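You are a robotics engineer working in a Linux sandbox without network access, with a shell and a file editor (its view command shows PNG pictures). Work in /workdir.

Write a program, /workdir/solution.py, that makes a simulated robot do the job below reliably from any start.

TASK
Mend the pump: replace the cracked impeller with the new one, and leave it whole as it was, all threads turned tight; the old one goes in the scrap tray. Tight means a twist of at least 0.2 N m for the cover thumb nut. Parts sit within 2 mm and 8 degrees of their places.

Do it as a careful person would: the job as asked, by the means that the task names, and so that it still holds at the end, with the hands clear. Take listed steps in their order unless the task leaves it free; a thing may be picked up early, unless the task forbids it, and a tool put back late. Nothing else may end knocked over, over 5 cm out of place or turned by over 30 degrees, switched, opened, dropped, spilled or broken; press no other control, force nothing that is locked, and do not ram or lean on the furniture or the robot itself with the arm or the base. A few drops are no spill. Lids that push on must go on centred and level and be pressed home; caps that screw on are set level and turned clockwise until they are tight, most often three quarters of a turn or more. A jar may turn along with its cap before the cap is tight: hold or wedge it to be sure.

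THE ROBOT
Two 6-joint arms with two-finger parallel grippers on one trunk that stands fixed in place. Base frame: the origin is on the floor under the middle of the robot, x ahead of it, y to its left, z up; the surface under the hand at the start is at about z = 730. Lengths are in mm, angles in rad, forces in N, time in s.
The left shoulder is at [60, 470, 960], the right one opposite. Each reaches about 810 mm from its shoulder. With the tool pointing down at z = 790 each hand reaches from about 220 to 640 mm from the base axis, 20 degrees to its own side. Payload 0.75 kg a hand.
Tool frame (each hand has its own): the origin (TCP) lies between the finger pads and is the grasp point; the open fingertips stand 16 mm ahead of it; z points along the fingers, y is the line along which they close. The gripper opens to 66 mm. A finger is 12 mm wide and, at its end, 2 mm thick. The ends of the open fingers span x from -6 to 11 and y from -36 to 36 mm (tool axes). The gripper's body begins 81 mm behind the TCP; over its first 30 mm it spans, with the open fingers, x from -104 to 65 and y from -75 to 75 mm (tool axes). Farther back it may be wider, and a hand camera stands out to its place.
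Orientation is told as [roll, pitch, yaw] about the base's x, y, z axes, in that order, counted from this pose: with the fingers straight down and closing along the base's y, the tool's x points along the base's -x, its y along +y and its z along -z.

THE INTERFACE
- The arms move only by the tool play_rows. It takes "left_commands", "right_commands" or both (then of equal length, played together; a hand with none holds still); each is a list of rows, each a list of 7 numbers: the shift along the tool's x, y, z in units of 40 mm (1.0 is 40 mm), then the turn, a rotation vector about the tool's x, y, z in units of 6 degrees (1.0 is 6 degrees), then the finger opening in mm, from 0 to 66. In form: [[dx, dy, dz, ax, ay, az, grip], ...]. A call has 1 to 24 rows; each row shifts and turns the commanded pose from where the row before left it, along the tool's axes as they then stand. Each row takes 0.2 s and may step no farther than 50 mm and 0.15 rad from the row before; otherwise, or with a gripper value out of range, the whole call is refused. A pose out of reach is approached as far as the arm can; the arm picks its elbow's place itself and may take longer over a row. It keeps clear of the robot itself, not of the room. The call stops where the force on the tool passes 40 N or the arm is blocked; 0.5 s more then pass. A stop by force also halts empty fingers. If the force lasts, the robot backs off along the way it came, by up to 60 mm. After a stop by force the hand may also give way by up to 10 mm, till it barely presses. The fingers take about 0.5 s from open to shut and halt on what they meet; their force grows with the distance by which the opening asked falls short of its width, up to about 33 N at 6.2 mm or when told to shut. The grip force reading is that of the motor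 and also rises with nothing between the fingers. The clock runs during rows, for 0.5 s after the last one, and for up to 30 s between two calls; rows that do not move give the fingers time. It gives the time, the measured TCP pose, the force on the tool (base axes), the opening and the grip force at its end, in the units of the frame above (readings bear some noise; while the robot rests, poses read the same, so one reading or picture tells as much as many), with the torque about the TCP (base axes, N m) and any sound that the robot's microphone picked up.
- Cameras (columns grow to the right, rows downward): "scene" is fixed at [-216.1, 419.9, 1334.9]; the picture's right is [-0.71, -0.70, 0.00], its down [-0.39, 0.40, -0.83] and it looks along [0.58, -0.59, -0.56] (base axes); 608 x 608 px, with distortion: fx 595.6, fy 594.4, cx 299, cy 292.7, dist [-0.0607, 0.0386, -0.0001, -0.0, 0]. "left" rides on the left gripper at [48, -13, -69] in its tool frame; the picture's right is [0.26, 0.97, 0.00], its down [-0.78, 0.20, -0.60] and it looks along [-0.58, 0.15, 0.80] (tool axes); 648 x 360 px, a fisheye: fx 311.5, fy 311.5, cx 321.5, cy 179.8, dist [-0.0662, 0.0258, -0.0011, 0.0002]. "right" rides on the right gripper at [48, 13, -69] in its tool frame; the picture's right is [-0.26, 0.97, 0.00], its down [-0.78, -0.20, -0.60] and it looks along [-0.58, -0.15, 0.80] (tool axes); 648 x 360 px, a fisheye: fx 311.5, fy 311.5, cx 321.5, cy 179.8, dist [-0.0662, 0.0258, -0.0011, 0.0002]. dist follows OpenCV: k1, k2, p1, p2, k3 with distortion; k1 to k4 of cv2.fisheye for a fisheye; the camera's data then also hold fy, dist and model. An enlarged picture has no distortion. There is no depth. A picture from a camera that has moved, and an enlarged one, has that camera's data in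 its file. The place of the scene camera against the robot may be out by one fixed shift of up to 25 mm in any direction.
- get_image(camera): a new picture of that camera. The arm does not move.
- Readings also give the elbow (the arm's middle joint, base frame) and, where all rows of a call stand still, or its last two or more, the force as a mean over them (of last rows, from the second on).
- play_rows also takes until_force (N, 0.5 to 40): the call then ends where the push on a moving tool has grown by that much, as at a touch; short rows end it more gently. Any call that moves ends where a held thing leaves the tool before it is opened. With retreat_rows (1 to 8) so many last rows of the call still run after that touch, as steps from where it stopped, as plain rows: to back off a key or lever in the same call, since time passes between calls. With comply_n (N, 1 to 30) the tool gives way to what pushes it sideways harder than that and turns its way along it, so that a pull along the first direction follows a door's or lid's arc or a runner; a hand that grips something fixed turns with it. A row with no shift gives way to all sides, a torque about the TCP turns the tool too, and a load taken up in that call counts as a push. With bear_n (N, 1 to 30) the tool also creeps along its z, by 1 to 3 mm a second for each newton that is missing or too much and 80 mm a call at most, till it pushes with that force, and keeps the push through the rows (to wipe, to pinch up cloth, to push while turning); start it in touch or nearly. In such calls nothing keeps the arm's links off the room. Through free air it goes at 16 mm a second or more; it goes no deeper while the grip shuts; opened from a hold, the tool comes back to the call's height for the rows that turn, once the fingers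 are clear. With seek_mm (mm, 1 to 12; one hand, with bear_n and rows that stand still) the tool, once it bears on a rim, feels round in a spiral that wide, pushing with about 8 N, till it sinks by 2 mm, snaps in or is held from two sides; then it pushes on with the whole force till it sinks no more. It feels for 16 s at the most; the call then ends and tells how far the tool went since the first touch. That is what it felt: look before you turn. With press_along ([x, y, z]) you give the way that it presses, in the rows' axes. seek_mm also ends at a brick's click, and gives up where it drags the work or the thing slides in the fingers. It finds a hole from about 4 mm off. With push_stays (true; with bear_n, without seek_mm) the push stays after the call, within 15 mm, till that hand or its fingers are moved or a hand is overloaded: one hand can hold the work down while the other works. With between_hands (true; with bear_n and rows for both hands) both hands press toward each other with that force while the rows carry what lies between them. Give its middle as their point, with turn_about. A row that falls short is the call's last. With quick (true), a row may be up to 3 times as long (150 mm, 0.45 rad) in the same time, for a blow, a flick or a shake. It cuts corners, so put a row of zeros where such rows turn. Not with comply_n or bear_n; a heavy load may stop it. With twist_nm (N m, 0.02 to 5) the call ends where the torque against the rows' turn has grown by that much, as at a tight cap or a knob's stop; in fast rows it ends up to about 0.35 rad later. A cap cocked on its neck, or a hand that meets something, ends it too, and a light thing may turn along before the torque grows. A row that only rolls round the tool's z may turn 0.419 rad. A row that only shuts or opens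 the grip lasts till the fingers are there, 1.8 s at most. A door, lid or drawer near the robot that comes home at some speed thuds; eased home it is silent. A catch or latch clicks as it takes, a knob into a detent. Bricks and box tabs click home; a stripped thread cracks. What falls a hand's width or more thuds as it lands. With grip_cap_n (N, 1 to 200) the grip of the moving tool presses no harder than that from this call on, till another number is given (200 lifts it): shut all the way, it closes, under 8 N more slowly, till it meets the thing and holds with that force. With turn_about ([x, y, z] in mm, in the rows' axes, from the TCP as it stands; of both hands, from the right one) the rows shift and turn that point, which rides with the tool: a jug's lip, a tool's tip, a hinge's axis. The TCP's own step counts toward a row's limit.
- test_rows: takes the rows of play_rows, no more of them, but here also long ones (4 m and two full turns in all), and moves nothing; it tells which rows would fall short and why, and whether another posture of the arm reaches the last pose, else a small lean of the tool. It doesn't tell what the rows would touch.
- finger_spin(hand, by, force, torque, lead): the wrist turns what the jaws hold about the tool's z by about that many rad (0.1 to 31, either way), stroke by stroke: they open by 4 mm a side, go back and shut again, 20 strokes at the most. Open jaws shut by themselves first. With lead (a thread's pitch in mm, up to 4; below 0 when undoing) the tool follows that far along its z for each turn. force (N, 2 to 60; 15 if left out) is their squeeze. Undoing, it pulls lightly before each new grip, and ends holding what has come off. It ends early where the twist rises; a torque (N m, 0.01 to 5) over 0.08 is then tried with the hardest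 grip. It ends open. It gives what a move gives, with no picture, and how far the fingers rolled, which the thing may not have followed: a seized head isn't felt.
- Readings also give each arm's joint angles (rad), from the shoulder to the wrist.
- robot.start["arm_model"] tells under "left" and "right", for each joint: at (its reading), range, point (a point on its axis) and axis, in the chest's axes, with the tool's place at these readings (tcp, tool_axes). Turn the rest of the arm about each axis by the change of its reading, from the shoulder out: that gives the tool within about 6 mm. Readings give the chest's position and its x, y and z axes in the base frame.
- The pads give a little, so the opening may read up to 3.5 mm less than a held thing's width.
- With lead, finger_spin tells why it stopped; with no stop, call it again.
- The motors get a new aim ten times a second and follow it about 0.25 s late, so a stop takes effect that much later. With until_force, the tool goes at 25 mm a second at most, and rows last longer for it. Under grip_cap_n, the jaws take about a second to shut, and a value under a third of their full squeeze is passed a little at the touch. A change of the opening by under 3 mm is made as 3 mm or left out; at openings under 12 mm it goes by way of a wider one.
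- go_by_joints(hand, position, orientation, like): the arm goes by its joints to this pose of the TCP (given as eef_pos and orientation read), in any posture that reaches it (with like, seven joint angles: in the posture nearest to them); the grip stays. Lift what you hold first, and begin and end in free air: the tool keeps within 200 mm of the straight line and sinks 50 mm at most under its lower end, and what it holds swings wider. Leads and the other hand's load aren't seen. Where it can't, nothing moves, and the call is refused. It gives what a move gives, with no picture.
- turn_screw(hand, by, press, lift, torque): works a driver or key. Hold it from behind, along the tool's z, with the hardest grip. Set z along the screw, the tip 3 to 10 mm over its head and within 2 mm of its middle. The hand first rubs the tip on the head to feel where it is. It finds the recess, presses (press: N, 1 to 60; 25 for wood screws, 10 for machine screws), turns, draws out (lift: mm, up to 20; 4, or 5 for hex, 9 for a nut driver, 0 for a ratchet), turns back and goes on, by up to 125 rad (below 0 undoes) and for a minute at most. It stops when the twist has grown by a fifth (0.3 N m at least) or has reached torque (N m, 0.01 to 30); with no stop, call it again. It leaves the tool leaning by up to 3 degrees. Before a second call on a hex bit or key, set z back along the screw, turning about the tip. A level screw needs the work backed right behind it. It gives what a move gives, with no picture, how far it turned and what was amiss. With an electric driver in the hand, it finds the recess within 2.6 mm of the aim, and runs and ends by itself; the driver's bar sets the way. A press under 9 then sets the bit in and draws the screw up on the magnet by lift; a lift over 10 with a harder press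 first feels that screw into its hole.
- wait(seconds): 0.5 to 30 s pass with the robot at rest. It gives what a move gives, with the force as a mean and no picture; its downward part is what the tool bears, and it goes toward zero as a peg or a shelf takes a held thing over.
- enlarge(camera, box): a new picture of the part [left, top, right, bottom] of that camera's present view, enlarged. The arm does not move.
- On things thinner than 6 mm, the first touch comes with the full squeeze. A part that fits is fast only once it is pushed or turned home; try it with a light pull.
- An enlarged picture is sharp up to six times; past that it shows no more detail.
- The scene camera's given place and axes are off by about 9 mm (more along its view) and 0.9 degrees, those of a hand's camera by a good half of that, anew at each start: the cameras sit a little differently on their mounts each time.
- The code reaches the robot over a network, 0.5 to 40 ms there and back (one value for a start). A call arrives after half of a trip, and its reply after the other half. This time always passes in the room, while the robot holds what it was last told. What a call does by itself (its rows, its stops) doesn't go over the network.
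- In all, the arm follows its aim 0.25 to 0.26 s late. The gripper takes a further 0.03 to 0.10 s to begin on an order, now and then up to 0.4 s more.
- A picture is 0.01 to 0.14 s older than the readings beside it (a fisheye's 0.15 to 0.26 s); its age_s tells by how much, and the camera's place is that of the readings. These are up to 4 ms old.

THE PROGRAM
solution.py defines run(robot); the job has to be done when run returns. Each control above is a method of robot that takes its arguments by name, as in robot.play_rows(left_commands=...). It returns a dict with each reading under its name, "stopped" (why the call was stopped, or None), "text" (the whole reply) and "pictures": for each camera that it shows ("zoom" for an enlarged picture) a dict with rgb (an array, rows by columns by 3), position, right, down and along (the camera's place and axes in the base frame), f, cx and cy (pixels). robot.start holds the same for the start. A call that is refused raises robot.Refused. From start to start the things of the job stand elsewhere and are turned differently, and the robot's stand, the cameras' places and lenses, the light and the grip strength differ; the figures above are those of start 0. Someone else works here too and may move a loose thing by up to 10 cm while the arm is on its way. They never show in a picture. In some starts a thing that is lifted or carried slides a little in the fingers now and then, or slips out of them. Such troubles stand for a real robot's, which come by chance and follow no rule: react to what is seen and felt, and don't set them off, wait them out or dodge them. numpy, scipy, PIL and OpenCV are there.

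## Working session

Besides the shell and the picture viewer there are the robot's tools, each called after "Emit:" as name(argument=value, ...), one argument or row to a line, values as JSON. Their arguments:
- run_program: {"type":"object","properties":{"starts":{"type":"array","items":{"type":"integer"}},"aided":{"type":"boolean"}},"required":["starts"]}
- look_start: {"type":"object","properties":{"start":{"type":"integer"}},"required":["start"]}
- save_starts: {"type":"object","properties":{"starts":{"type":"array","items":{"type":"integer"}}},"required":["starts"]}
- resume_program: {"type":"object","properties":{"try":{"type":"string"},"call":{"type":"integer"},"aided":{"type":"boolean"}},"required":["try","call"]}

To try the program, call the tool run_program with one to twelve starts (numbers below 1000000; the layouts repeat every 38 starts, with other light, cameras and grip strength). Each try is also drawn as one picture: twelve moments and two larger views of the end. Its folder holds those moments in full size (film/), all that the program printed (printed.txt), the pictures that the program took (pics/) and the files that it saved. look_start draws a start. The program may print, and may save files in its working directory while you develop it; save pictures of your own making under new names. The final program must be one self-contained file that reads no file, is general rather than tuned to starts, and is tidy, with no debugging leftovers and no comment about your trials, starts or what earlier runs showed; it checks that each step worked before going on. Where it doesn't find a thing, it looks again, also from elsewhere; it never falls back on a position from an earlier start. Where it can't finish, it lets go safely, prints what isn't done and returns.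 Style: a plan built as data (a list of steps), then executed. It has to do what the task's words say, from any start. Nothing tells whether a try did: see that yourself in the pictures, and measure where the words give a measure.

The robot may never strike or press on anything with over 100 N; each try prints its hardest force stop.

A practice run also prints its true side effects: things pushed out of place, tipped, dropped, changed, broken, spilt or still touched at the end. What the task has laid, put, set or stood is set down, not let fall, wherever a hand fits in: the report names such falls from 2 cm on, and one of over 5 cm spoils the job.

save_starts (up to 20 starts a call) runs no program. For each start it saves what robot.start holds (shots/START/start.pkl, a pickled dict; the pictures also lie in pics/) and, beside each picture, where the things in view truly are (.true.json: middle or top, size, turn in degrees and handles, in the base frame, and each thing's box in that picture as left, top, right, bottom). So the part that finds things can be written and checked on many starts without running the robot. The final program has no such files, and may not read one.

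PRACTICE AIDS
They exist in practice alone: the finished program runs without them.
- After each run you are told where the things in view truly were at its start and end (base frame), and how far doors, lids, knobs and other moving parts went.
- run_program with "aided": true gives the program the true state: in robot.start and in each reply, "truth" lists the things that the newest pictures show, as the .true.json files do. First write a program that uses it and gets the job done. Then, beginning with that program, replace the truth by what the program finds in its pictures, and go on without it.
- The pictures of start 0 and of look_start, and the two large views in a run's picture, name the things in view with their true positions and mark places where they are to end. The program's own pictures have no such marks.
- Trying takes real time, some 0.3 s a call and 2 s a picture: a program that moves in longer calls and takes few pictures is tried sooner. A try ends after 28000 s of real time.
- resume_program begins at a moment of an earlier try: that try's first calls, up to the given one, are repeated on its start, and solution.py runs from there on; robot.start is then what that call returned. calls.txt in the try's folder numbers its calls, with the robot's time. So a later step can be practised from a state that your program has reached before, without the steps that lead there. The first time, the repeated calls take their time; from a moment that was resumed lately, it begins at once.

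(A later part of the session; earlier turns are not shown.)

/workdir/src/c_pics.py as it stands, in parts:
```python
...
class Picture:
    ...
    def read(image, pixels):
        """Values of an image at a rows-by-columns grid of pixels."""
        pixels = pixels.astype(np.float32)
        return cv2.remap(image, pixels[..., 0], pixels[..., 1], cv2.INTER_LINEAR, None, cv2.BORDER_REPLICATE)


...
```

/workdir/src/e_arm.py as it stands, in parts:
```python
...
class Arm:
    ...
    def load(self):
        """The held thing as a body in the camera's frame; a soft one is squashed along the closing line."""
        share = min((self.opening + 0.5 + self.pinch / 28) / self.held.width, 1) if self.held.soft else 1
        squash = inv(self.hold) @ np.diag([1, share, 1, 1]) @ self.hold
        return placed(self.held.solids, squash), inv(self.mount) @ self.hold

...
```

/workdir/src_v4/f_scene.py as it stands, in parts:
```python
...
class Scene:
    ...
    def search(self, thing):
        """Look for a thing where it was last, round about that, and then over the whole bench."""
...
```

```bash
cd /workdir; cat > t40.py <<'E'
# slides seen at hold checks
import glob,re,sys
import numpy as np
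for d in sorted(glob.glob('runs/0[23]*_start*')):
    try: lines=open(d+'/dev.txt').read().splitlines()
    except: continue
    if d<'runs/021': continue
    out=[];prev=None;n=0
    for l in lines:
        m=re.search(r'\] (\w) hold (.*?) ([\d.]+)/(\d+) waist \[(.*?)\]',l)
        if '] grip' in l: prev=None
        if 'left the tool' in l and 'STOP' in l or 'slipped' in l: out.append('OUT@'+l.split()[0][1:])
        if m:
            w=np.array(m[5].split(),float); name=m[2].split()[-1] if 'imp' not in m[2] else m[2].split()[0]
            nom=np.array([0.4 if name=='nut' else 2.5,0,11])
            dlt=w-(nom if prev is None else prev); n+=prev is None
            if np.linalg.norm(dlt)>(3.2 if prev is None else 2) and float(m[3])>.5: out.append(f"{name}{'' if prev is None else '*'}({dlt[0]:.0f},{dlt[2]:.0f})")
            prev=w
    print(d[5:],n,' '.join(out))
E
python t40.py; python - <<'E'
import pickle
f=open('/workdir/runs/031_start46/log.pkl','rb')
while True:
    try: e=pickle.load(f)
    except EOFError: break
    if 444<=e['n']<=453: print(e['n'],e['name'],list(e['pics']),e['r']['left_eef_pos'],e['r']['left_opening'],e['r']['left_finger_force'],e['r'].get('stopped'),len(e['kw'].get('left_commands',[])),[ (t['centre'],t['tilt']) for t in e['r'].get('truth',[]) if t['name']=='pump cover'], e['r']['text'][-200:] if e['n']==451 else '')
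E
```

```text
021_start0 0 
021_start1 0 
021_start14 0 
021_start22 0 
021_start23 0 
021_start25 0 
021_start3 0 
021_start31 0 
021_start34 0 
021_start36 0 
021_start7 0 
021_start8 0 
022_start0 8 new(-3,3) new*(2,-3)
022_start1 4 nut(0,8)
022_start7 3 cover*(-0,4)
023_start0 1 new*(-2,3) new*(-0,5) new*(2,-8) new*(-1,2)
024_start0 3 nut*(-2,-0)
025_start1 1 OUT@129
025_start7 4 
025_start8 0 
026_start17 8 OUT@639
026_start4 9 nut(-0,7)
026_start6 9 OUT@134 OUT@535 OUT@537
026_start8 9 cover(1,4) cover*(2,6)
027_start50 8 
027_start52 8 nut(-0,-4)
027_start55 10 cracked(0,4)
027_start58 2 nut(-8,3) OUT@255
027_start63 8 
027_start67 9 
029_start55 2 
029_start58 0 
030_start52 0 
031_start40 8 
031_start45 9 
031_start46 9 nut(1,9) new(1,7) cover(2,11) OUT@451 nut(12,3)
031_start58 8 cover(1,4)
031_start60 9 
031_start93 9 
444 play_rows [] [405.2, 270.3, 753.3] 46.2 0.0 None 3 [([406.0, 272.0, 741.0], 0)] 
445 play_rows [] [404.6, 269.1, 753.5] 29.4 33.1 None 2 [([406.0, 271.0, 741.0], 0)] 
446 play_rows [] [404.6, 268.5, 764.9] 28.5 33.0 None 6 [([406.0, 271.0, 741.0], 0)] 
447 play_rows [] [403.0, 270.1, 865.4] 28.5 33.1 None 8 [([403.0, 272.0, 842.0], 0)] 
448 wait [] [403.3, 269.9, 865.8] 28.5 32.8 None 0 [([403.0, 271.0, 843.0], 0)] Traceback (most recent call last):
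  File "<stdin>", line 6, in <module>
KeyError: 'left_eef_pos'
```

```bash
cd /workdir; cat > t41.py <<'E'
# t41.py RUN from to hand name : tcp vs truth
import pickle,sys
import numpy as np
run,a,b,h,name=sys.argv[1],int(sys.argv[2]),int(sys.argv[3]),sys.argv[4],sys.argv[5]
f=open(f'/workdir/runs/{run}/log.pkl','rb')
while True:
    try: e=pickle.load(f)
    except EOFError: break
    r=e['r']
    if a<=e['n']<=b and h+'_eef_pos' in r:
        p=np.array(r[h+'_eef_pos']); c=[t for t in r.get('truth',[]) if name in t['name']]
        t=min(c,key=lambda t:np.linalg.norm(np.array(t['centre'])-p)) if c else None
        print(e['n'],r['time_s'],e['name'],len(e['kw'].get(h+'_commands',[])),p,r[h+'_opening'],r[h+'_finger_force'],r[h+'_ft_force'],t and ((np.array(t['centre'])-p).round(1),t['centre'],t['tilt']),r.get('stopped'),r.get('sound') or '')
E
python t41.py 031_start46 444 453 left "pump cover"; echo; python t41.py 031_start46 246 260 left nut; echo;  python t41.py 031_start46 334 345 right "new imp"; echo; python t41.py 031_start46 605 616 left nut; echo;  python t41.py 031_start58 380 390 left "pump cover"; echo; python t41.py 027_start58 245 258 left nut
```

```text
444 753.5 play_rows 3 [405.2 270.3 753.3] 46.2 0.0 [-3.1, 0.5, 1.8] (array([  0.8,   1.7, -12.3]), [406.0, 272.0, 741.0], 0) None 
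445 754.6 play_rows 2 [404.6 269.1 753.5] 29.4 33.1 [-1.6, 1.3, 0.0] (array([  1.4,   1.9, -12.5]), [406.0, 271.0, 741.0], 0) None 
446 756.9 play_rows 6 [404.6 268.5 764.9] 28.5 33.0 [3.1, -2.9, -0.6] (array([  1.4,   2.5, -23.9]), [406.0, 271.0, 741.0], 0) None 
447 759.0 play_rows 8 [403.  270.1 865.4] 28.5 33.1 [-1.1, 0.6, -8.6] (array([  0. ,   1.9, -23.4]), [403.0, 272.0, 842.0], 0) None 
448 760.0 wait 0 [403.3 269.9 865.8] 28.5 32.8 [0.8, 0.2, -7.3] (array([ -0.3,   1.1, -22.8]), [403.0, 271.0, 843.0], 0) None 
450 762.8 play_rows 3 [402.5 270.1 878.9] 28.5 32.7 [-0.1, -0.4, -7.7] (array([ -0.5,   1.9, -22.9]), [402.0, 272.0, 856.0], 0) None 
451 765.3 play_rows 10 [501.6 176.9 882.5] 0.0 25.5 [-2.0, 1.0, -0.3] (array([ -34.6,   31.1, -121.5]), [467.0, 208.0, 761.0], 10) stopped in row 8 (left hand): the held thing left the tool; the commanded pose is now the measured one 
452 767.3 wait 0 [501.6 176.8 882.6] 0.0 25.6 [-1.6, 1.8, -0.5] (array([ -34.6,   31.2, -121.6]), [467.0, 208.0, 761.0], 10) None 
453 768.5 play_rows 2 [501.2 177.8 882.6] 12.0 0.1 [1.7, -1.2, -3.1] (array([ -34.2,   30.2, -121.6]), [467.0, 208.0, 761.0], 10) None 

246 472.1 play_rows 3 [500.2  42.2 836.1] 36.0 0.1 [3.2, -2.2, 3.6] (array([-0.2, -1.2, -8.1]), [500.0, 41.0, 828.0], 0) None 
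247 473.2 play_rows 2 [500.1  42.3 833.9] 24.9 33.0 [8.8, -8.5, 1.8] (array([-0.1, -1.3, -5.9]), [500.0, 41.0, 828.0], 0) None 
248 476.4 play_rows 13 [497.7  37.5 839.7] 24.9 33.0 [-8.0, 9.1, -1.2] (array([ 2.3,  3.5, -8.7]), [500.0, 41.0, 831.0], 4) None 
249 478.3 play_rows 7 [495.9  38.6 843.4] 24.9 33.0 [-0.2, 0.7, -5.2] (array([ 2.1,  3.4, -8.4]), [498.0, 42.0, 835.0], 3) None 
250 480.2 play_rows 7 [494.   39.7 847.8] 24.9 32.5 [0.1, -0.4, -5.8] (array([ 2. ,  3.3, -8.8]), [496.0, 43.0, 839.0], 3) None 
251 482.2 play_rows 7 [492.   40.7 858.5] 24.9 32.9 [0.3, -0.2, -5.5] (array([  2. ,   2.3, -19.5]), [494.0, 43.0, 839.0], 5) None 
252 483.3 play_rows 3 [491.4  41.1 863.7] 24.6 33.1 [-2.7, 4.2, -5.1] (array([  2.6,   2.9, -19.7]), [494.0, 44.0, 844.0], 4) None 
253 484.4 wait 0 [491.8  40.6 864.5] 24.6 32.8 [-2.2, 3.6, -5.1] (array([  2.2,   2.4, -19.5]), [494.0, 43.0, 845.0], 4) None 
255 486.9 play_rows 3 [491.4  40.8 869. ] 24.6 33.6 [-3.0, 2.5, -4.4] (array([  2.6,   3.2, -20. ]), [494.0, 44.0, 849.0], 4) None 
256 488.9 play_rows 7 [417.  198.  872.2] 24.6 33.5 [7.0, -6.5, -3.4] (array([  2. ,   1. , -19.2]), [419.0, 199.0, 853.0], 1) None 
257 490.8 play_rows 7 [417.5 197.3 783.4] 24.6 33.0 [1.0, -1.2, 2.5] (array([  3.5,   1.7, -19.4]), [421.0, 199.0, 764.0], 1) None 
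258 491.8 wait 0 [417.3 197.4 783.1] 24.6 33.3 [1.6, -0.8, 3.0] (array([  2.7,   1.6, -19.1]), [420.0, 199.0, 764.0], 1) None 
260 493.8 play_rows 5 [417.5 195.8 763.8] 24.6 33.4 [1.8, -1.3, 3.0] (array([  3.5,   2.2, -19.8]), [421.0, 198.0, 744.0], 1) None 

334 592.1 play_rows 3 [384.8 -11.2 772.7] 33.9 0.1 [1.5, 1.4, 2.1] (array([ -2.8,   3.2, -20.7]), [382.0, -8.0, 752.0], 0) None 
335 594.8 play_rows 2 [384.3 -10.8 772.8] 15.9 2.8 [-3.2, -4.7, 0.2] (array([ -4.3,   2.8, -20.8]), [380.0, -8.0, 752.0], 0) None 
336 596.8 wait 0 [384.5 -10.4 773.1] 15.9 2.9 [-2.9, -3.9, 0.1] (array([ -3.5,   3.4, -20.1]), [381.0, -7.0, 753.0], 0) None 
337 598.6 play_rows 6 [383.7 -11.5 779. ] 15.9 2.7 [-0.3, -0.8, -6.0] (array([ -3.7,   2.5, -20. ]), [380.0, -9.0, 759.0], 0) None 
338 600.7 play_rows 8 [382.5 -12.3 883.6] 15.9 3.1 [-0.4, -1.9, -5.4] (array([ -3.5,   2.3, -26.6]), [379.0, -10.0, 857.0], 1) None 
339 601.7 wait 0 [382.5 -12.1 884.6] 15.9 2.4 [-0.3, -1.0, -5.0] (array([ -3.5,   2.1, -27.6]), [379.0, -10.0, 857.0], 1) None 
341 603.6 play_rows 3 [382.3 -12.4 892.1] 15.9 2.8 [-1.6, -1.4, -5.9] (array([ -3.3,   2.4, -27.1]), [379.0, -10.0, 865.0], 1) None 
342 604.9 play_rows 4 [380.6 -12.4 896.3] 15.9 2.2 [10.9, 13.1, -1.2] (array([ -3.6,   2.4, -27.3]), [377.0, -10.0, 869.0], 1) None 
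343 606.8 play_rows 7 [381.7 -11.7 806.8] 15.9 3.2 [0.5, 0.2, 2.8] (array([ -3.7,   3.7, -27.8]), [378.0, -8.0, 779.0], 1) None 
344 607.9 wait 0 [381.4 -12.  806.2] 15.9 2.7 [0.4, 0.7, 1.7] (array([ -4.4,   4. , -27.2]), [377.0, -8.0, 779.0], 1) None 

605 1068.4 play_rows 3 [416.8 194.9 752.9] 41.7 0.0 [-7.3, 1.7, 30.0] (array([ -7.8,   4.1, -15.9]), [409.0, 199.0, 737.0], 0) None 
606 1069.5 play_rows 3 [417.  195.  752.9] 41.7 0.0 [-9.2, 2.4, 34.1] (array([ -8. ,   4. , -15.9]), [409.0, 199.0, 737.0], 0) None 
607 1070.9 play_rows 3 [417.1 194.7 753.2] 24.0 33.0 [-0.7, 0.5, -0.8] (array([ -4.1,   8.3, -16.2]), [413.0, 203.0, 737.0], 1) None 
608 1072.6 play_rows 6 [415.9 194.3 762.2] 24.0 33.0 [3.5, -2.7, -6.0] (array([ -3.9,   8.7, -16.2]), [412.0, 203.0, 746.0], 1) None 
609 1074.9 play_rows 8 [414.7 196.8 864.7] 24.0 33.3 [-0.5, 0.9, -4.3] (array([ -5.7,   7.2, -15.7]), [409.0, 204.0, 849.0], 1) None 
610 1076.0 wait 0 [415.1 195.9 865.8] 24.0 33.0 [-2.1, 0.0, -5.9] (array([ -6.1,   7.1, -15.8]), [409.0, 203.0, 850.0], 1) None 
612 1079.2 play_rows 7 [506.   33.  863.1] 24.0 33.4 [-11.8, 12.7, -1.7] (array([ -7. ,   9. , -15.1]), [499.0, 42.0, 848.0], 0) None 
613 1080.3 play_rows 3 [507.4  31.8 861.6] 24.0 32.9 [7.4, -7.5, -1.4] (array([ -6.4,   8.2, -15.6]), [501.0, 40.0, 846.0], 0) None 
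614 1081.4 wait 0 [507.3  31.7 861.8] 24.0 33.4 [4.7, -5.5, -0.9] (array([ -6.3,   8.3, -15.8]), [501.0, 40.0, 846.0], 0) None 
616 1083.1 play_rows 4 [506.9  32.  855.1] 24.0 32.8 [10.8, -10.4, 0.2] (array([ -5.9,   8. , -15.1]), [501.0, 40.0, 840.0], 0) None 

380 655.7 play_rows 3 [392.2 -50.6 753.9] 46.0 0.0 [-6.5, 10.0, 1.8] (array([ -2.2,  -3.4, -12.9]), [390.0, -54.0, 741.0], 0) None 
381 657.4 play_rows 2 [392.4 -50.9 753.8] 29.4 32.9 [7.3, -12.1, 0.3] (array([ -2.4,  -3.1, -12.8]), [390.0, -54.0, 741.0], 0) None 
382 658.9 play_rows 5 [390.9 -47.  754.6] 29.4 33.2 [6.7, -10.9, -6.9] (array([ -1.9,  -3. , -12.6]), [389.0, -50.0, 742.0], 1) None 
383 661.1 play_rows 8 [390.4 -45.4 858.9] 29.4 32.7 [-1.7, 1.6, -6.4] (array([ -2.4,  -2.6, -16.9]), [388.0, -48.0, 842.0], 2) None 
384 662.1 wait 0 [390.6 -45.6 859.6] 29.4 32.8 [-0.6, 1.7, -7.2] (array([ -2.6,  -2.4, -16.6]), [388.0, -48.0, 843.0], 2) None 
386 663.8 play_rows 3 [390.1 -44.4 868.4] 29.4 32.4 [-1.4, 2.4, -6.1] (array([ -2.1,  -2.6, -16.4]), [388.0, -47.0, 852.0], 2) None 
387 665.9 play_rows 8 [524.8 152.7 870.7] 29.4 32.8 [11.3, -8.6, -3.1] (array([ -0.8,  -2.7, -15.7]), [524.0, 150.0, 855.0], 1) None 
388 667.0 wait 0 [524.8 153.  871. ] 29.4 32.8 [11.8, -8.9, -3.3] (array([ -0.8,  -3. , -16. ]), [524.0, 150.0, 855.0], 1) None 
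390 669.0 play_rows 4 [497.2 100.7 873.7] 29.4 33.3 [-9.9, 9.5, -2.7] (array([ -1.2,  -2.7, -16.7]), [496.0, 98.0, 857.0], 0) None 

245 457.9 play_rows 3 [500.   46.4 835.6] 42.1 0.0 [-8.4, 7.5, -0.6] (array([ 0. , -5.4, -7.6]), [500.0, 41.0, 828.0], 0) None 
246 459.1 play_rows 3 [502.3  46.1 840.5] 42.1 0.0 [-12.2, 8.9, -1.6] (array([ -2.3,  -5.1, -12.5]), [500.0, 41.0, 828.0], 0) None 
247 460.2 play_rows 3 [502.6  46.6 840.4] 42.1 0.1 [-1.7, 1.8, 1.9] (array([ -2.6,  -5.6, -12.4]), [500.0, 41.0, 828.0], 0) None 
248 461.4 play_rows 3 [502.7  46.4 840.1] 42.1 0.0 [2.3, -2.0, 2.5] (array([ -2.7,  -5.4, -12.1]), [500.0, 41.0, 828.0], 0) None 
249 462.5 play_rows 2 [502.   46.2 839.9] 24.8 33.4 [4.8, -3.9, 0.5] (array([ -2. ,  -5.2, -11.9]), [500.0, 41.0, 828.0], 0) None 
250 466.1 play_rows 15 [490.8  42.3 838.9] 22.1 33.0 [-21.3, 18.0, 2.0] (array([  9.2,  -1.3, -10.9]), [500.0, 41.0, 828.0], 0) None 
251 468.2 play_rows 7 [493.3  44.2 850.5] 21.4 33.2 [-2.6, 3.0, -5.2] (array([ 10.7,  -1.2, -10.5]), [504.0, 43.0, 840.0], 1) None 
252 470.1 play_rows 7 [493.7  44.5 866.6] 21.4 33.1 [-1.5, 2.0, -5.3] (array([ 10.3,  -1.5, -10.6]), [504.0, 43.0, 856.0], 1) None 
253 471.1 wait 0 [494.1  44.2 867.4] 21.4 33.1 [-1.1, 0.7, -4.5] (array([  9.9,  -1.2, -10.4]), [504.0, 43.0, 857.0], 1) None 
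255 475.1 play_rows 11 [371.4 195.7 868.7] 0.0 24.2 [-0.4, 0.3, 0.3] (array([  -8.4,  -69.7, -131.7]), [363.0, 126.0, 737.0], 0) stopped in row 11 (left hand): the held thing left the tool; the commanded pose is now the measured one 
256 477.2 wait 0 [371.4 195.6 868.7] 0.0 24.8 [1.1, 0.8, -0.5] (array([  -8.4,  -69.6, -131.7]), [363.0, 126.0, 737.0], 0) None 
257 478.4 play_rows 2 [371.  195.4 868.2] 12.0 0.1 [4.0, -2.7, 1.0] (array([  -8. ,  -69.4, -131.2]), [363.0, 126.0, 737.0], 0) None 
258 480.4 wait 0 [369.8 195.1 868. ] 12.0 0.0 [4.3, -3.1, -0.4] (array([  -6.8,  -69.1, -131. ]), [363.0, 126.0, 737.0], 0) None 
```

```bash
cd /workdir; python t41.py 031_start58 468 490 left nut; echo; python t41.py 031_start46 594 608 left nut;  sed -n 228,288p runs/031_start46/dev.txt | cut -c1-230
```

```text
468 789.6 play_rows 2 [500.8 151.2 833.6] 24.4 32.9 [9.1, -5.4, 1.1] (array([-0.8, -2.2, -9.6]), [500.0, 149.0, 824.0], 0) None 
469 792.9 play_rows 14 [500.9 151.2 833.1] 24.2 32.7 [1.7, -0.3, 0.4] (array([-0.9, -2.2, -9.1]), [500.0, 149.0, 824.0], 0) None 
470 794.1 play_rows 2 [500.7 150.9 833.2] 36.1 0.0 [1.5, -1.1, -0.7] (array([-0.7, -1.9, -9.2]), [500.0, 149.0, 824.0], 0) None 
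471 797.4 play_rows 14 [500.2 151.1 832.9] 36.1 0.0 [4.8, -3.7, -0.2] (array([-0.2, -2.1, -8.9]), [500.0, 149.0, 824.0], 0) None 
472 798.6 play_rows 2 [500.5 151.7 832.1] 24.8 33.2 [-0.4, 0.8, -0.5] (array([-0.5, -2.7, -8.1]), [500.0, 149.0, 824.0], 0) None 
473 802.1 play_rows 14 [500.4 151.5 831.7] 24.8 33.1 [3.2, -1.8, 0.1] (array([-0.4, -2.5, -8.7]), [500.0, 149.0, 823.0], 0) None 
474 803.1 play_rows 2 [500.1 151.2 831.7] 35.9 0.2 [4.8, -3.1, -0.6] (array([-0.1, -2.2, -8.7]), [500.0, 149.0, 823.0], 0) None 
475 806.5 play_rows 14 [492.1 153.2 829.7] 38.0 7.3 [-12.3, 8.7, 3.4] (array([ 7.9, -4.2, -6.7]), [500.0, 149.0, 823.0], 0) None 
476 807.7 play_rows 3 [492.  153.3 829.6] 38.0 7.5 [-19.5, 12.4, 4.6] (array([ 8. , -4.3, -6.6]), [500.0, 149.0, 823.0], 0) None 
477 808.9 play_rows 3 [491.6 154.  829.7] 37.5 4.9 [-1.1, 0.9, 2.5] (array([ 8.4, -5. , -6.7]), [500.0, 149.0, 823.0], 0) stopped in row 3 (left hand): the force on the tool passed its limit at 40 N (the readings are from after the stop); the commanded pose is now the measured one 
478 811.0 wait 0 [491.6 154.3 829.6] 36.8 4.1 [-0.7, 1.7, 1.1] (array([ 8.4, -5.3, -6.6]), [500.0, 149.0, 823.0], 0) None 
479 812.3 play_rows 4 [488.6 156.5 859.6] 35.9 0.1 [-1.7, 1.9, -5.0] (array([ 11.4,  -7.5, -36.6]), [500.0, 149.0, 823.0], 0) None 
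480 814.4 wait 0 [489.  155.8 860.5] 35.9 0.1 [-1.1, 0.8, -5.0] (array([ 11. ,  -6.8, -37.5]), [500.0, 149.0, 823.0], 0) None 
481 815.5 play_rows 3 [494.6 156.  886.5] 41.9 0.1 [-9.6, 6.3, -2.2] (array([  5.4,  -7. , -63.5]), [500.0, 149.0, 823.0], 0) None 
482 816.5 wait 0 [494.9 155.8 887. ] 41.9 0.0 [-9.2, 6.4, -3.3] (array([  5.1,  -6.8, -64. ]), [500.0, 149.0, 823.0], 0) None 
484 818.2 play_rows 4 [500.1 152.7 857.8] 41.9 0.1 [2.3, -2.8, 2.8] (array([ -0.1,  -3.7, -34.8]), [500.0, 149.0, 823.0], 0) None 
485 819.2 wait 0 [500.  152.9 857.4] 41.9 0.0 [3.1, -1.2, 2.7] (array([  0. ,  -3.9, -34.4]), [500.0, 149.0, 823.0], 0) None 
487 821.1 play_rows 5 [498.2 153.6 831.6] 41.9 0.0 [-8.3, 7.7, 2.4] (array([ 1.8, -4.6, -8.6]), [500.0, 149.0, 823.0], 0) None 
488 822.3 play_rows 3 [501.  151.7 832.3] 41.9 0.1 [-8.8, 7.9, 0.6] (array([-1. , -2.7, -9.3]), [500.0, 149.0, 823.0], 0) None 
489 823.5 play_rows 3 [499.7 151.3 832.9] 41.9 0.1 [-11.0, 7.4, -0.7] (array([ 0.3, -2.3, -9.9]), [500.0, 149.0, 823.0], 0) None 
490 824.6 play_rows 3 [501.1 150.8 833.7] 41.9 0.0 [0.9, 0.4, 1.2] (array([ -1.1,  -1.8, -10.7]), [500.0, 149.0, 823.0], 0) None 

594 1056.3 play_rows 6 [417.2 195.8 801. ] 42.3 0.1 [0.8, -1.3, 3.1] (array([  0.8,   3.2, -64. ]), [418.0, 199.0, 737.0], 0) None 
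595 1057.3 wait 0 [417.  196.  800.7] 42.3 0.0 [0.5, -1.2, 2.7] (array([  1. ,   3. , -63.7]), [418.0, 199.0, 737.0], 0) None 
597 1059.2 play_rows 4 [414.5 198.2 770.2] 42.3 0.1 [-0.1, -0.5, 3.4] (array([  3.5,   0.8, -33.2]), [418.0, 199.0, 737.0], 0) None 
598 1060.2 wait 0 [414.3 198.2 770. ] 42.3 0.1 [1.0, 0.3, 2.8] (array([  3.7,   0.8, -33. ]), [418.0, 199.0, 737.0], 0) None 
600 1062.7 play_rows 5 [416.  195.1 753.3] 42.0 0.0 [-7.5, 5.4, 13.1] (array([ -7. ,   3.9, -16.3]), [409.0, 199.0, 737.0], 0) None 
601 1063.8 play_rows 3 [416.5 194.8 753.1] 42.0 0.0 [-6.2, 3.2, 17.1] (array([ -7.5,   4.2, -16.1]), [409.0, 199.0, 737.0], 0) None 
602 1065.0 play_rows 3 [416.7 194.9 753. ] 42.0 0.0 [-7.1, 3.1, 21.3] (array([ -7.7,   4.1, -16. ]), [409.0, 199.0, 737.0], 0) None 
603 1066.1 play_rows 3 [416.7 194.9 753. ] 41.7 0.0 [-7.4, 2.8, 21.1] (array([ -7.7,   4.1, -16. ]), [409.0, 199.0, 737.0], 0) None 
604 1067.2 play_rows 3 [416.7 194.9 753. ] 41.7 0.0 [-6.3, 2.1, 27.7] (array([ -7.7,   4.1, -16. ]), [409.0, 199.0, 737.0], 0) None 
605 1068.4 play_rows 3 [416.8 194.9 752.9] 41.7 0.0 [-7.3, 1.7, 30.0] (array([ -7.8,   4.1, -15.9]), [409.0, 199.0, 737.0], 0) None 
606 1069.5 play_rows 3 [417.  195.  752.9] 41.7 0.0 [-9.2, 2.4, 34.1] (array([ -8. ,   4. , -15.9]), [409.0, 199.0, 737.0], 0) None 
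607 1070.9 play_rows 3 [417.1 194.7 753.2] 24.0 33.0 [-0.7, 0.5, -0.8] (array([ -4.1,   8.3, -16.2]), [413.0, 203.0, 737.0], 1) None 
608 1072.6 play_rows 6 [415.9 194.3 762.2] 24.0 33.0 [3.5, -2.7, -6.0] (array([ -3.9,   8.7, -16.2]), [412.0, 203.0, 746.0], 1) None 
[332 589s] r resight new impeller OK 0.90/319 arm [-0.1 -0.   0.4  0.  -0.1 -0. ] (380.2,-10.2,730.2 y37.1 t0.1) T(382,-8,752 y37 t0)
[334 592s]    settled 1 [ 0.5  -0.68  0.79] [-0.14 -0.14 -0.22]
[336 597s] grip new impeller F=[-2.9, -3.9, 0.1] M=[0.17, -0.06, -0.03] open=15.9 ff=2.9 lag=[ 1. -5. -0. -0. -3. -3.]
[340 602s] r hold new impeller 0.78/286 waist [ 3.5  0.  17.7] change [-0.1 -0.2 -3.7] (378.0,-10.9,835.5 y40.8 t0.8) T(379,-10,857 y41 t1) open 15.9
[340 602s] r pump OK 0.88/108 arm [-0.1 -0.2 -0.3  0.1 -0.1  0.1]  
[340 602s] choose new impeller 19.1 ('right', '(375.8,-10.3,730.0 y30.0 t0.0)', 'leans', array([0.12, 0.12]))
[345 608s] r hold new impeller 0.82/288 waist [ 3.3 -0.  18.2] change [ 0.1  0.3 -0. ] (377.1,-9.8,757.0 y29.6 t0.1) T(377,-8,779 y30 t1) open 15.9
[345 608s] r pump OK 0.90/143 arm [ 0.4  0.8  0.1 -0.1  0.1 -0.1]  
[347 612s] down new impeller 1.16 F=[1.9, 2.6, 2.6] M=[-0.18, 0.17, -0.03] open=15.9 ff=3.0 lag=[ 1. 16.  7.  4. -8. -4.]
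[351 616s] r pump OK 0.85/263 arm [ 0.1 -0.1 -0.4 -0.  -0.1  0.1]  
[351 616s] r resight new impeller OK 0.92/303 arm [ 0.  -0.1  0.4  0.  -0.1 -0. ] (377.1,-7.3,730.1 y30.5 t0.0) T(379,-6,752 y31 t0)
[351 616s] choose new impeller 13.91 ('left', '(500.8,94.7,782.0 y60.0 t0.0)', 'leans', array([0.24, 0.24]))
[357 627s] l pump OK 0.81/279 arm [-0.4 -1.7 -0.8  0.3 -0.3 -0.1]  
[357 627s] l resight new impeller OK 0.89/275 arm [ 0.  -0.1  0.2 -0.1 -0.   0. ] (377.6,-6.9,730.2 y30.6 t0.1) T(379,-6,752 y31 t0)
[360 629s] l pump OK 0.68/191 arm [ 0.  -0.6  0.1  0.1 -0.1 -0. ]  
[360 629s] l resight new impeller OK 0.87/311 arm [-0.  -0.1  0.1 -0.1  0.   0. ] (377.1,-7.0,730.2 y30.5 t0.2) T(379,-6,752 y31 t0)
[363 634s]    settled 2 [ 0.74 -0.28  1.13] [-0.21  0.13  0.05]
[365 638s] grip new impeller F=[1.1, 0.0, -0.4] M=[-0.07, 0.03, 0.0] open=15.6 ff=2.8 lag=[ -1. -21.  21.   5. -13.  -4.]
[369 643s] l hold new impeller 0.72/253 waist [ 2.  -0.1 11.2] change [-0.1 -1.1  0.4] (372.6,0.2,838.6 y30.1 t1.0) T(374,0,860 y30 t1) open 15.6
[369 643s] l pump OK 0.93/454 arm [-0.1  0.2 -0.7  0.1 -0.   0.1]  
[369 643s] choose new impeller 12.79 ('left', '(500.8,94.7,782.0 y60.0 t0.0)', 'leans', array([0.22, 0.21]))
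[374 650s] l hold new impeller 0.69/258 waist [ 2.  -0.1 10.9] change [ 0.2  0.1 -0.1] (500.5,95.5,823.8 y60.2 t0.4) T(501,96,845 y60 t1) open 15.6
[374 650s] l pump OK 0.95/343 arm [-0.6  0.3  0.3 -0.  -0.1 -0. ]  
[379 658s]    settled 4 [ 0.15  0.04 -0.33] [-0.17 -0.16 -0.13]
[380 660s]   sink [-0.9   0.34 26.96  0.55  0.13  0.15] T(500,94,830 y60 t1) F=[-4.0, 2.5, 1.7] M=[0.19, 0.16, 0.02] open=15.6 ff=2.6 lag=[-2. -2.  9. -4. -9. -6.]
[381 662s]   sink [-0.3   0.31 23.83  0.62 -0.09  0.16] T(500,95,827 y60 t1) F=[-6.8, 6.8, 1.1] M=[-0.15, -0.08, -0.01] open=15.6 ff=2.3 lag=[-2. -1.  8.  0. -5. -8.]
[382 663s]   lower [-0.46 -1.29 21.97 -0.4   0.22 -0.25] T(501,94,826 y60 t3) F=[8.4, -7.4, -0.9] M=[0.16, 0.19, 0.02] open=16.5 ff=6.0 lag=[  1. -31.  18.  -2. -11.  -1.]
[383 665s]   lower [-0.53 -1.24 18.44 -0.62  0.08 -0.13] T(500,94,822 y60 t3) F=[2.3, -1.9, 2.5] M=[0.13, 0.17, 0.05] open=17.1 ff=4.9 lag=[ 4.  3. 10. -6. -1.  6.]
[384 666s]   lower [-0.47 -1.11 14.64 -0.26  0.1   0.21] T(501,95,818 y60 t3) F=[-9.4, 8.3, 0.1] M=[-0.2, -0.11, -0.03] open=17.1 ff=4.2 lag=[-1. -2.  3. -7. -2.  1.]
[385 668s]   lower [-0.43 -0.39 10.16 -0.35  0.09 -0.38] T(500,95,814 y60 t2) F=[-1.4, 0.5, 2.1] M=[0.12, 0.02, 0.03] open=17.1 ff=4.1 lag=[-0.  1. 10. -8. -4.  4.]
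[386 670s]   lower [-0.09 -2.02  9.34 -0.62  0.18  0.12] T(501,94,813 y60 t4) F=[-8.9, 6.8, 4.1] M=[0.13, 0.25, 0.01] open=17.1 ff=3.9 lag=[ 0.  4. -0. -8. -9.  4.]
[387 671s]   lower [-0.44 -2.85  8.43 -0.9   0.09  0.15] T(501,94,813 y60 t4) F=[-6.1, 7.0, 6.0] M=[-0.15, -0.1, 0.03] open=17.1 ff=4.2 lag=[ 4.  8. 17. -4. -8.  0.]
[390 675s] l hold new impeller 0.71/231 waist [ 2.7 -0.2  9.5] change [-0.2  1.5  0.7] (500.9,93.5,817.9 y59.7 t0.9) T(501,94,839 y60 t2) open 17.1
[390 675s] l pump OK 0.89/344 arm [ 0.2  0.1  0.1 -0.   0.  -0. ]  
[393 681s]    settled 2 [-0.1  -0.14  0.35] [ 0.   -0.05 -0.12]
[394 682s]   sink [ 0.87 -0.12 27.74  0.1  -0.09  0.06] T(501,95,831 y60 t1) F=[-3.5, 3.7, 1.3] M=[0.1, 0.21, 0.01] open=17.1 ff=4.1 lag=[ 0. -2.  7. -7. -3. -2.]
[395 684s]   sink [ 1.01 -0.36 27.42  0.17 -0.19  0.08] T(502,95,831 y60 t1) F=[-5.1, 4.1, 2.2] M=[0.01, 0.05, 0.02] open=17.1 ff=4.2 lag=[-0. -1. 11. -5. -6. -3.]
[398 687s] l hold new impeller 0.69/229 waist [ 2.9 -0.3  9.3] change [-0.2 -0.3  0. ] (501.8,95.6,820.1 y60.0 t0.4) T(502,95,841 y60 t1) open 17.1
[398 687s] l pump OK 0.92/323 arm [-0.3  0.   0.1 -0.  -0.1 -0. ]  
[405 698s]    settled 6 [-0.04  0.52 -1.91] [0.39 0.3  0.04]
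[406 700s]   sink [-0.87 -0.96 27.81 -0.56  0.29 -0.02] T(501,94,831 y60 t1) F=[-8.0, 7.9, -0.2] M=[-0.1, -0.07, -0.01] open=17.1 ff=4.3 lag=[ 1. -2.  6. -6. -5.  0.]
[407 701s]   sink [-0.9  -0.65 26.62 -0.45  0.3  -0.08] T(501,94,830 y60 t1) F=[-2.1, 2.6, 2.0] M=[0.18, 0.14, -0.01] open=17.1 ff=4.6 lag=[ 1.  0.  6. -7. -5.  2.]
[410 704s] l hold new impeller 0.69/228 waist [ 2.9 -0.3  9.3] change [ 0. -0.  0.] (500.1,94.4,819.7 y59.9 t0.3) T(500,94,841 y60 t1) open 17.1
[410 704s] l pump OK 0.93/346 arm [ 0.  -0.2  0.1  0.   0.  -0. ]  
[413 710s]    settled 2 [-0.07 -0.41  0.75] [ 0.11  0.31 -0.14]
[414 712s]   sink [ 0.74 -0.5  28.96 -0.53  0.02  0.03] T(503,95,832 y60 t0) F=[-1.2, -0.1, 3.0] M=[0.13, -0.03, 0.0] open=17.1 ff=4.1 lag=[-1.  1. 11. -6. -2. -3.]
[415 714s]   sink [ 0.48  0.25 28.07 -0.3   0.04  0.02] T(502,95,831 y61 t1) F=[-6.3, 4.3, 3.9] M=[0.08, -0.09, 0.0] open=17.1 ff=4.3 lag=[-1.  2. 12. -8. -5. -2.]
[418 716s] l hold new impeller 0.71/237 waist [ 2.8 -0.3  9.4] change [-1.  -1.2 -0.3] (503.0,96.0,819.8 y60.5 t1.8) T(503,96,841 y61 t1) open 17.1
[418 716s] l pump OK 0.92/331 arm [-0.1  0.3  0.1 -0.  -0.  -0. ]  
[421 722s]    settled 2 [-0.26 -0.2  -0.51] [ 0.04  0.05 -0.02]
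[422 724s]   sink [ 0.2   0.88 23.74  0.01  0.12  0.05] T(499,95,827 y61 t1) F=[-1.5, 1.0, 2.5] M=[0.05, -0.05, 0.02] open=17.1 ff=3.6 lag=[ 3. -1.  9. -7.  3.  0.]
[423 726s]   lower [ 0.47 -2.48 21.7  -0.68  0.07 -0.03] T(501,94,825 y59 t3) F=[-0.9, 0.9, 2.9] M=[0.19, 0.25, 0.08] open=17.1 ff=3.6 lag=[ 5.  0.  9. -6. -4. -0.]
[424 727s]   lower [ 0.5  -1.34 17.8  -0.27 -0.02 -0.  ] T(501,95,821 y60 t2) F=[-0.7, 0.0, 3.2] M=[-0.09, -0.03, -0.01] open=17.1 ff=4.2 lag=[ 5. -4. 21. -6. -5. -1.]
[425 729s]   lower [ 0.26 -0.42 12.1  -0.22 -0.02 -0.14] T(500,95,815 y60 t1) F=[-6.9, 6.4, 0.5] M=[-0.14, -0.24, -0.01] open=17.1 ff=4.3 lag=[ 5. -4. 14. -6. -4.  0.]
[426 730s]   lower [ 0.44  0.69  6.51  0.19 -0.11 -0.11] T(500,95,810 y60 t0) F=[-2.0, 1.8, 2.0] M=[0.19, 0.1, 0.0] open=17.1 ff=4.4 lag=[  4.  -6.  19.  -6. -15.  -0.]
[427 732s]   lower [ 0.29  0.09  1.99 -0.1  -0.15 -0.07] T(500,95,805 y60 t0) F=[1.5, -0.1, 2.3] M=[0.2, 0.18, -0.02] open=17.1 ff=4.2 lag=[  4.  -2.  16.  -3. -10.  -4.]
[428 733s]   lower [ 0.19  0.13  0.69  0.02 -0.14 -0.07] T(500,95,804 y60 t0) F=[-6.0, 4.1, 6.1] M=[0.23, 0.08, 0.01] open=17.1 ff=4.5 lag=[ -1.  -1.  18.  -1. -19.  -3.]
[429 734s]   lower [ 0.1  -0.34  0.2  -0.11 -0.04 -0.14] T(500,95,804 y60 t0) F=[0.1, 0.6, 10.9] M=[0.3, 0.28, 0.07] open=17.4 ff=4.6 lag=[ -0.   2.  21.  -3. -19.  -1.]
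[433 738s] l pump OK 0.84/760 arm [-0.2  0.  -0.  -0.  -0.  -0. ]  
[433 738s] l seated new impeller [ 0.28 -0.08  0.1  -0.32  0.12 -0.05] OK 0.62/240 arm [-0.  0. -0.  0.  0. -0.] (501.0,94.9,782.1 y59.9 t0.3) T(500,95,804 y60 t0)
[433 738s] DONE fit the new impeller cpu 68.55
```

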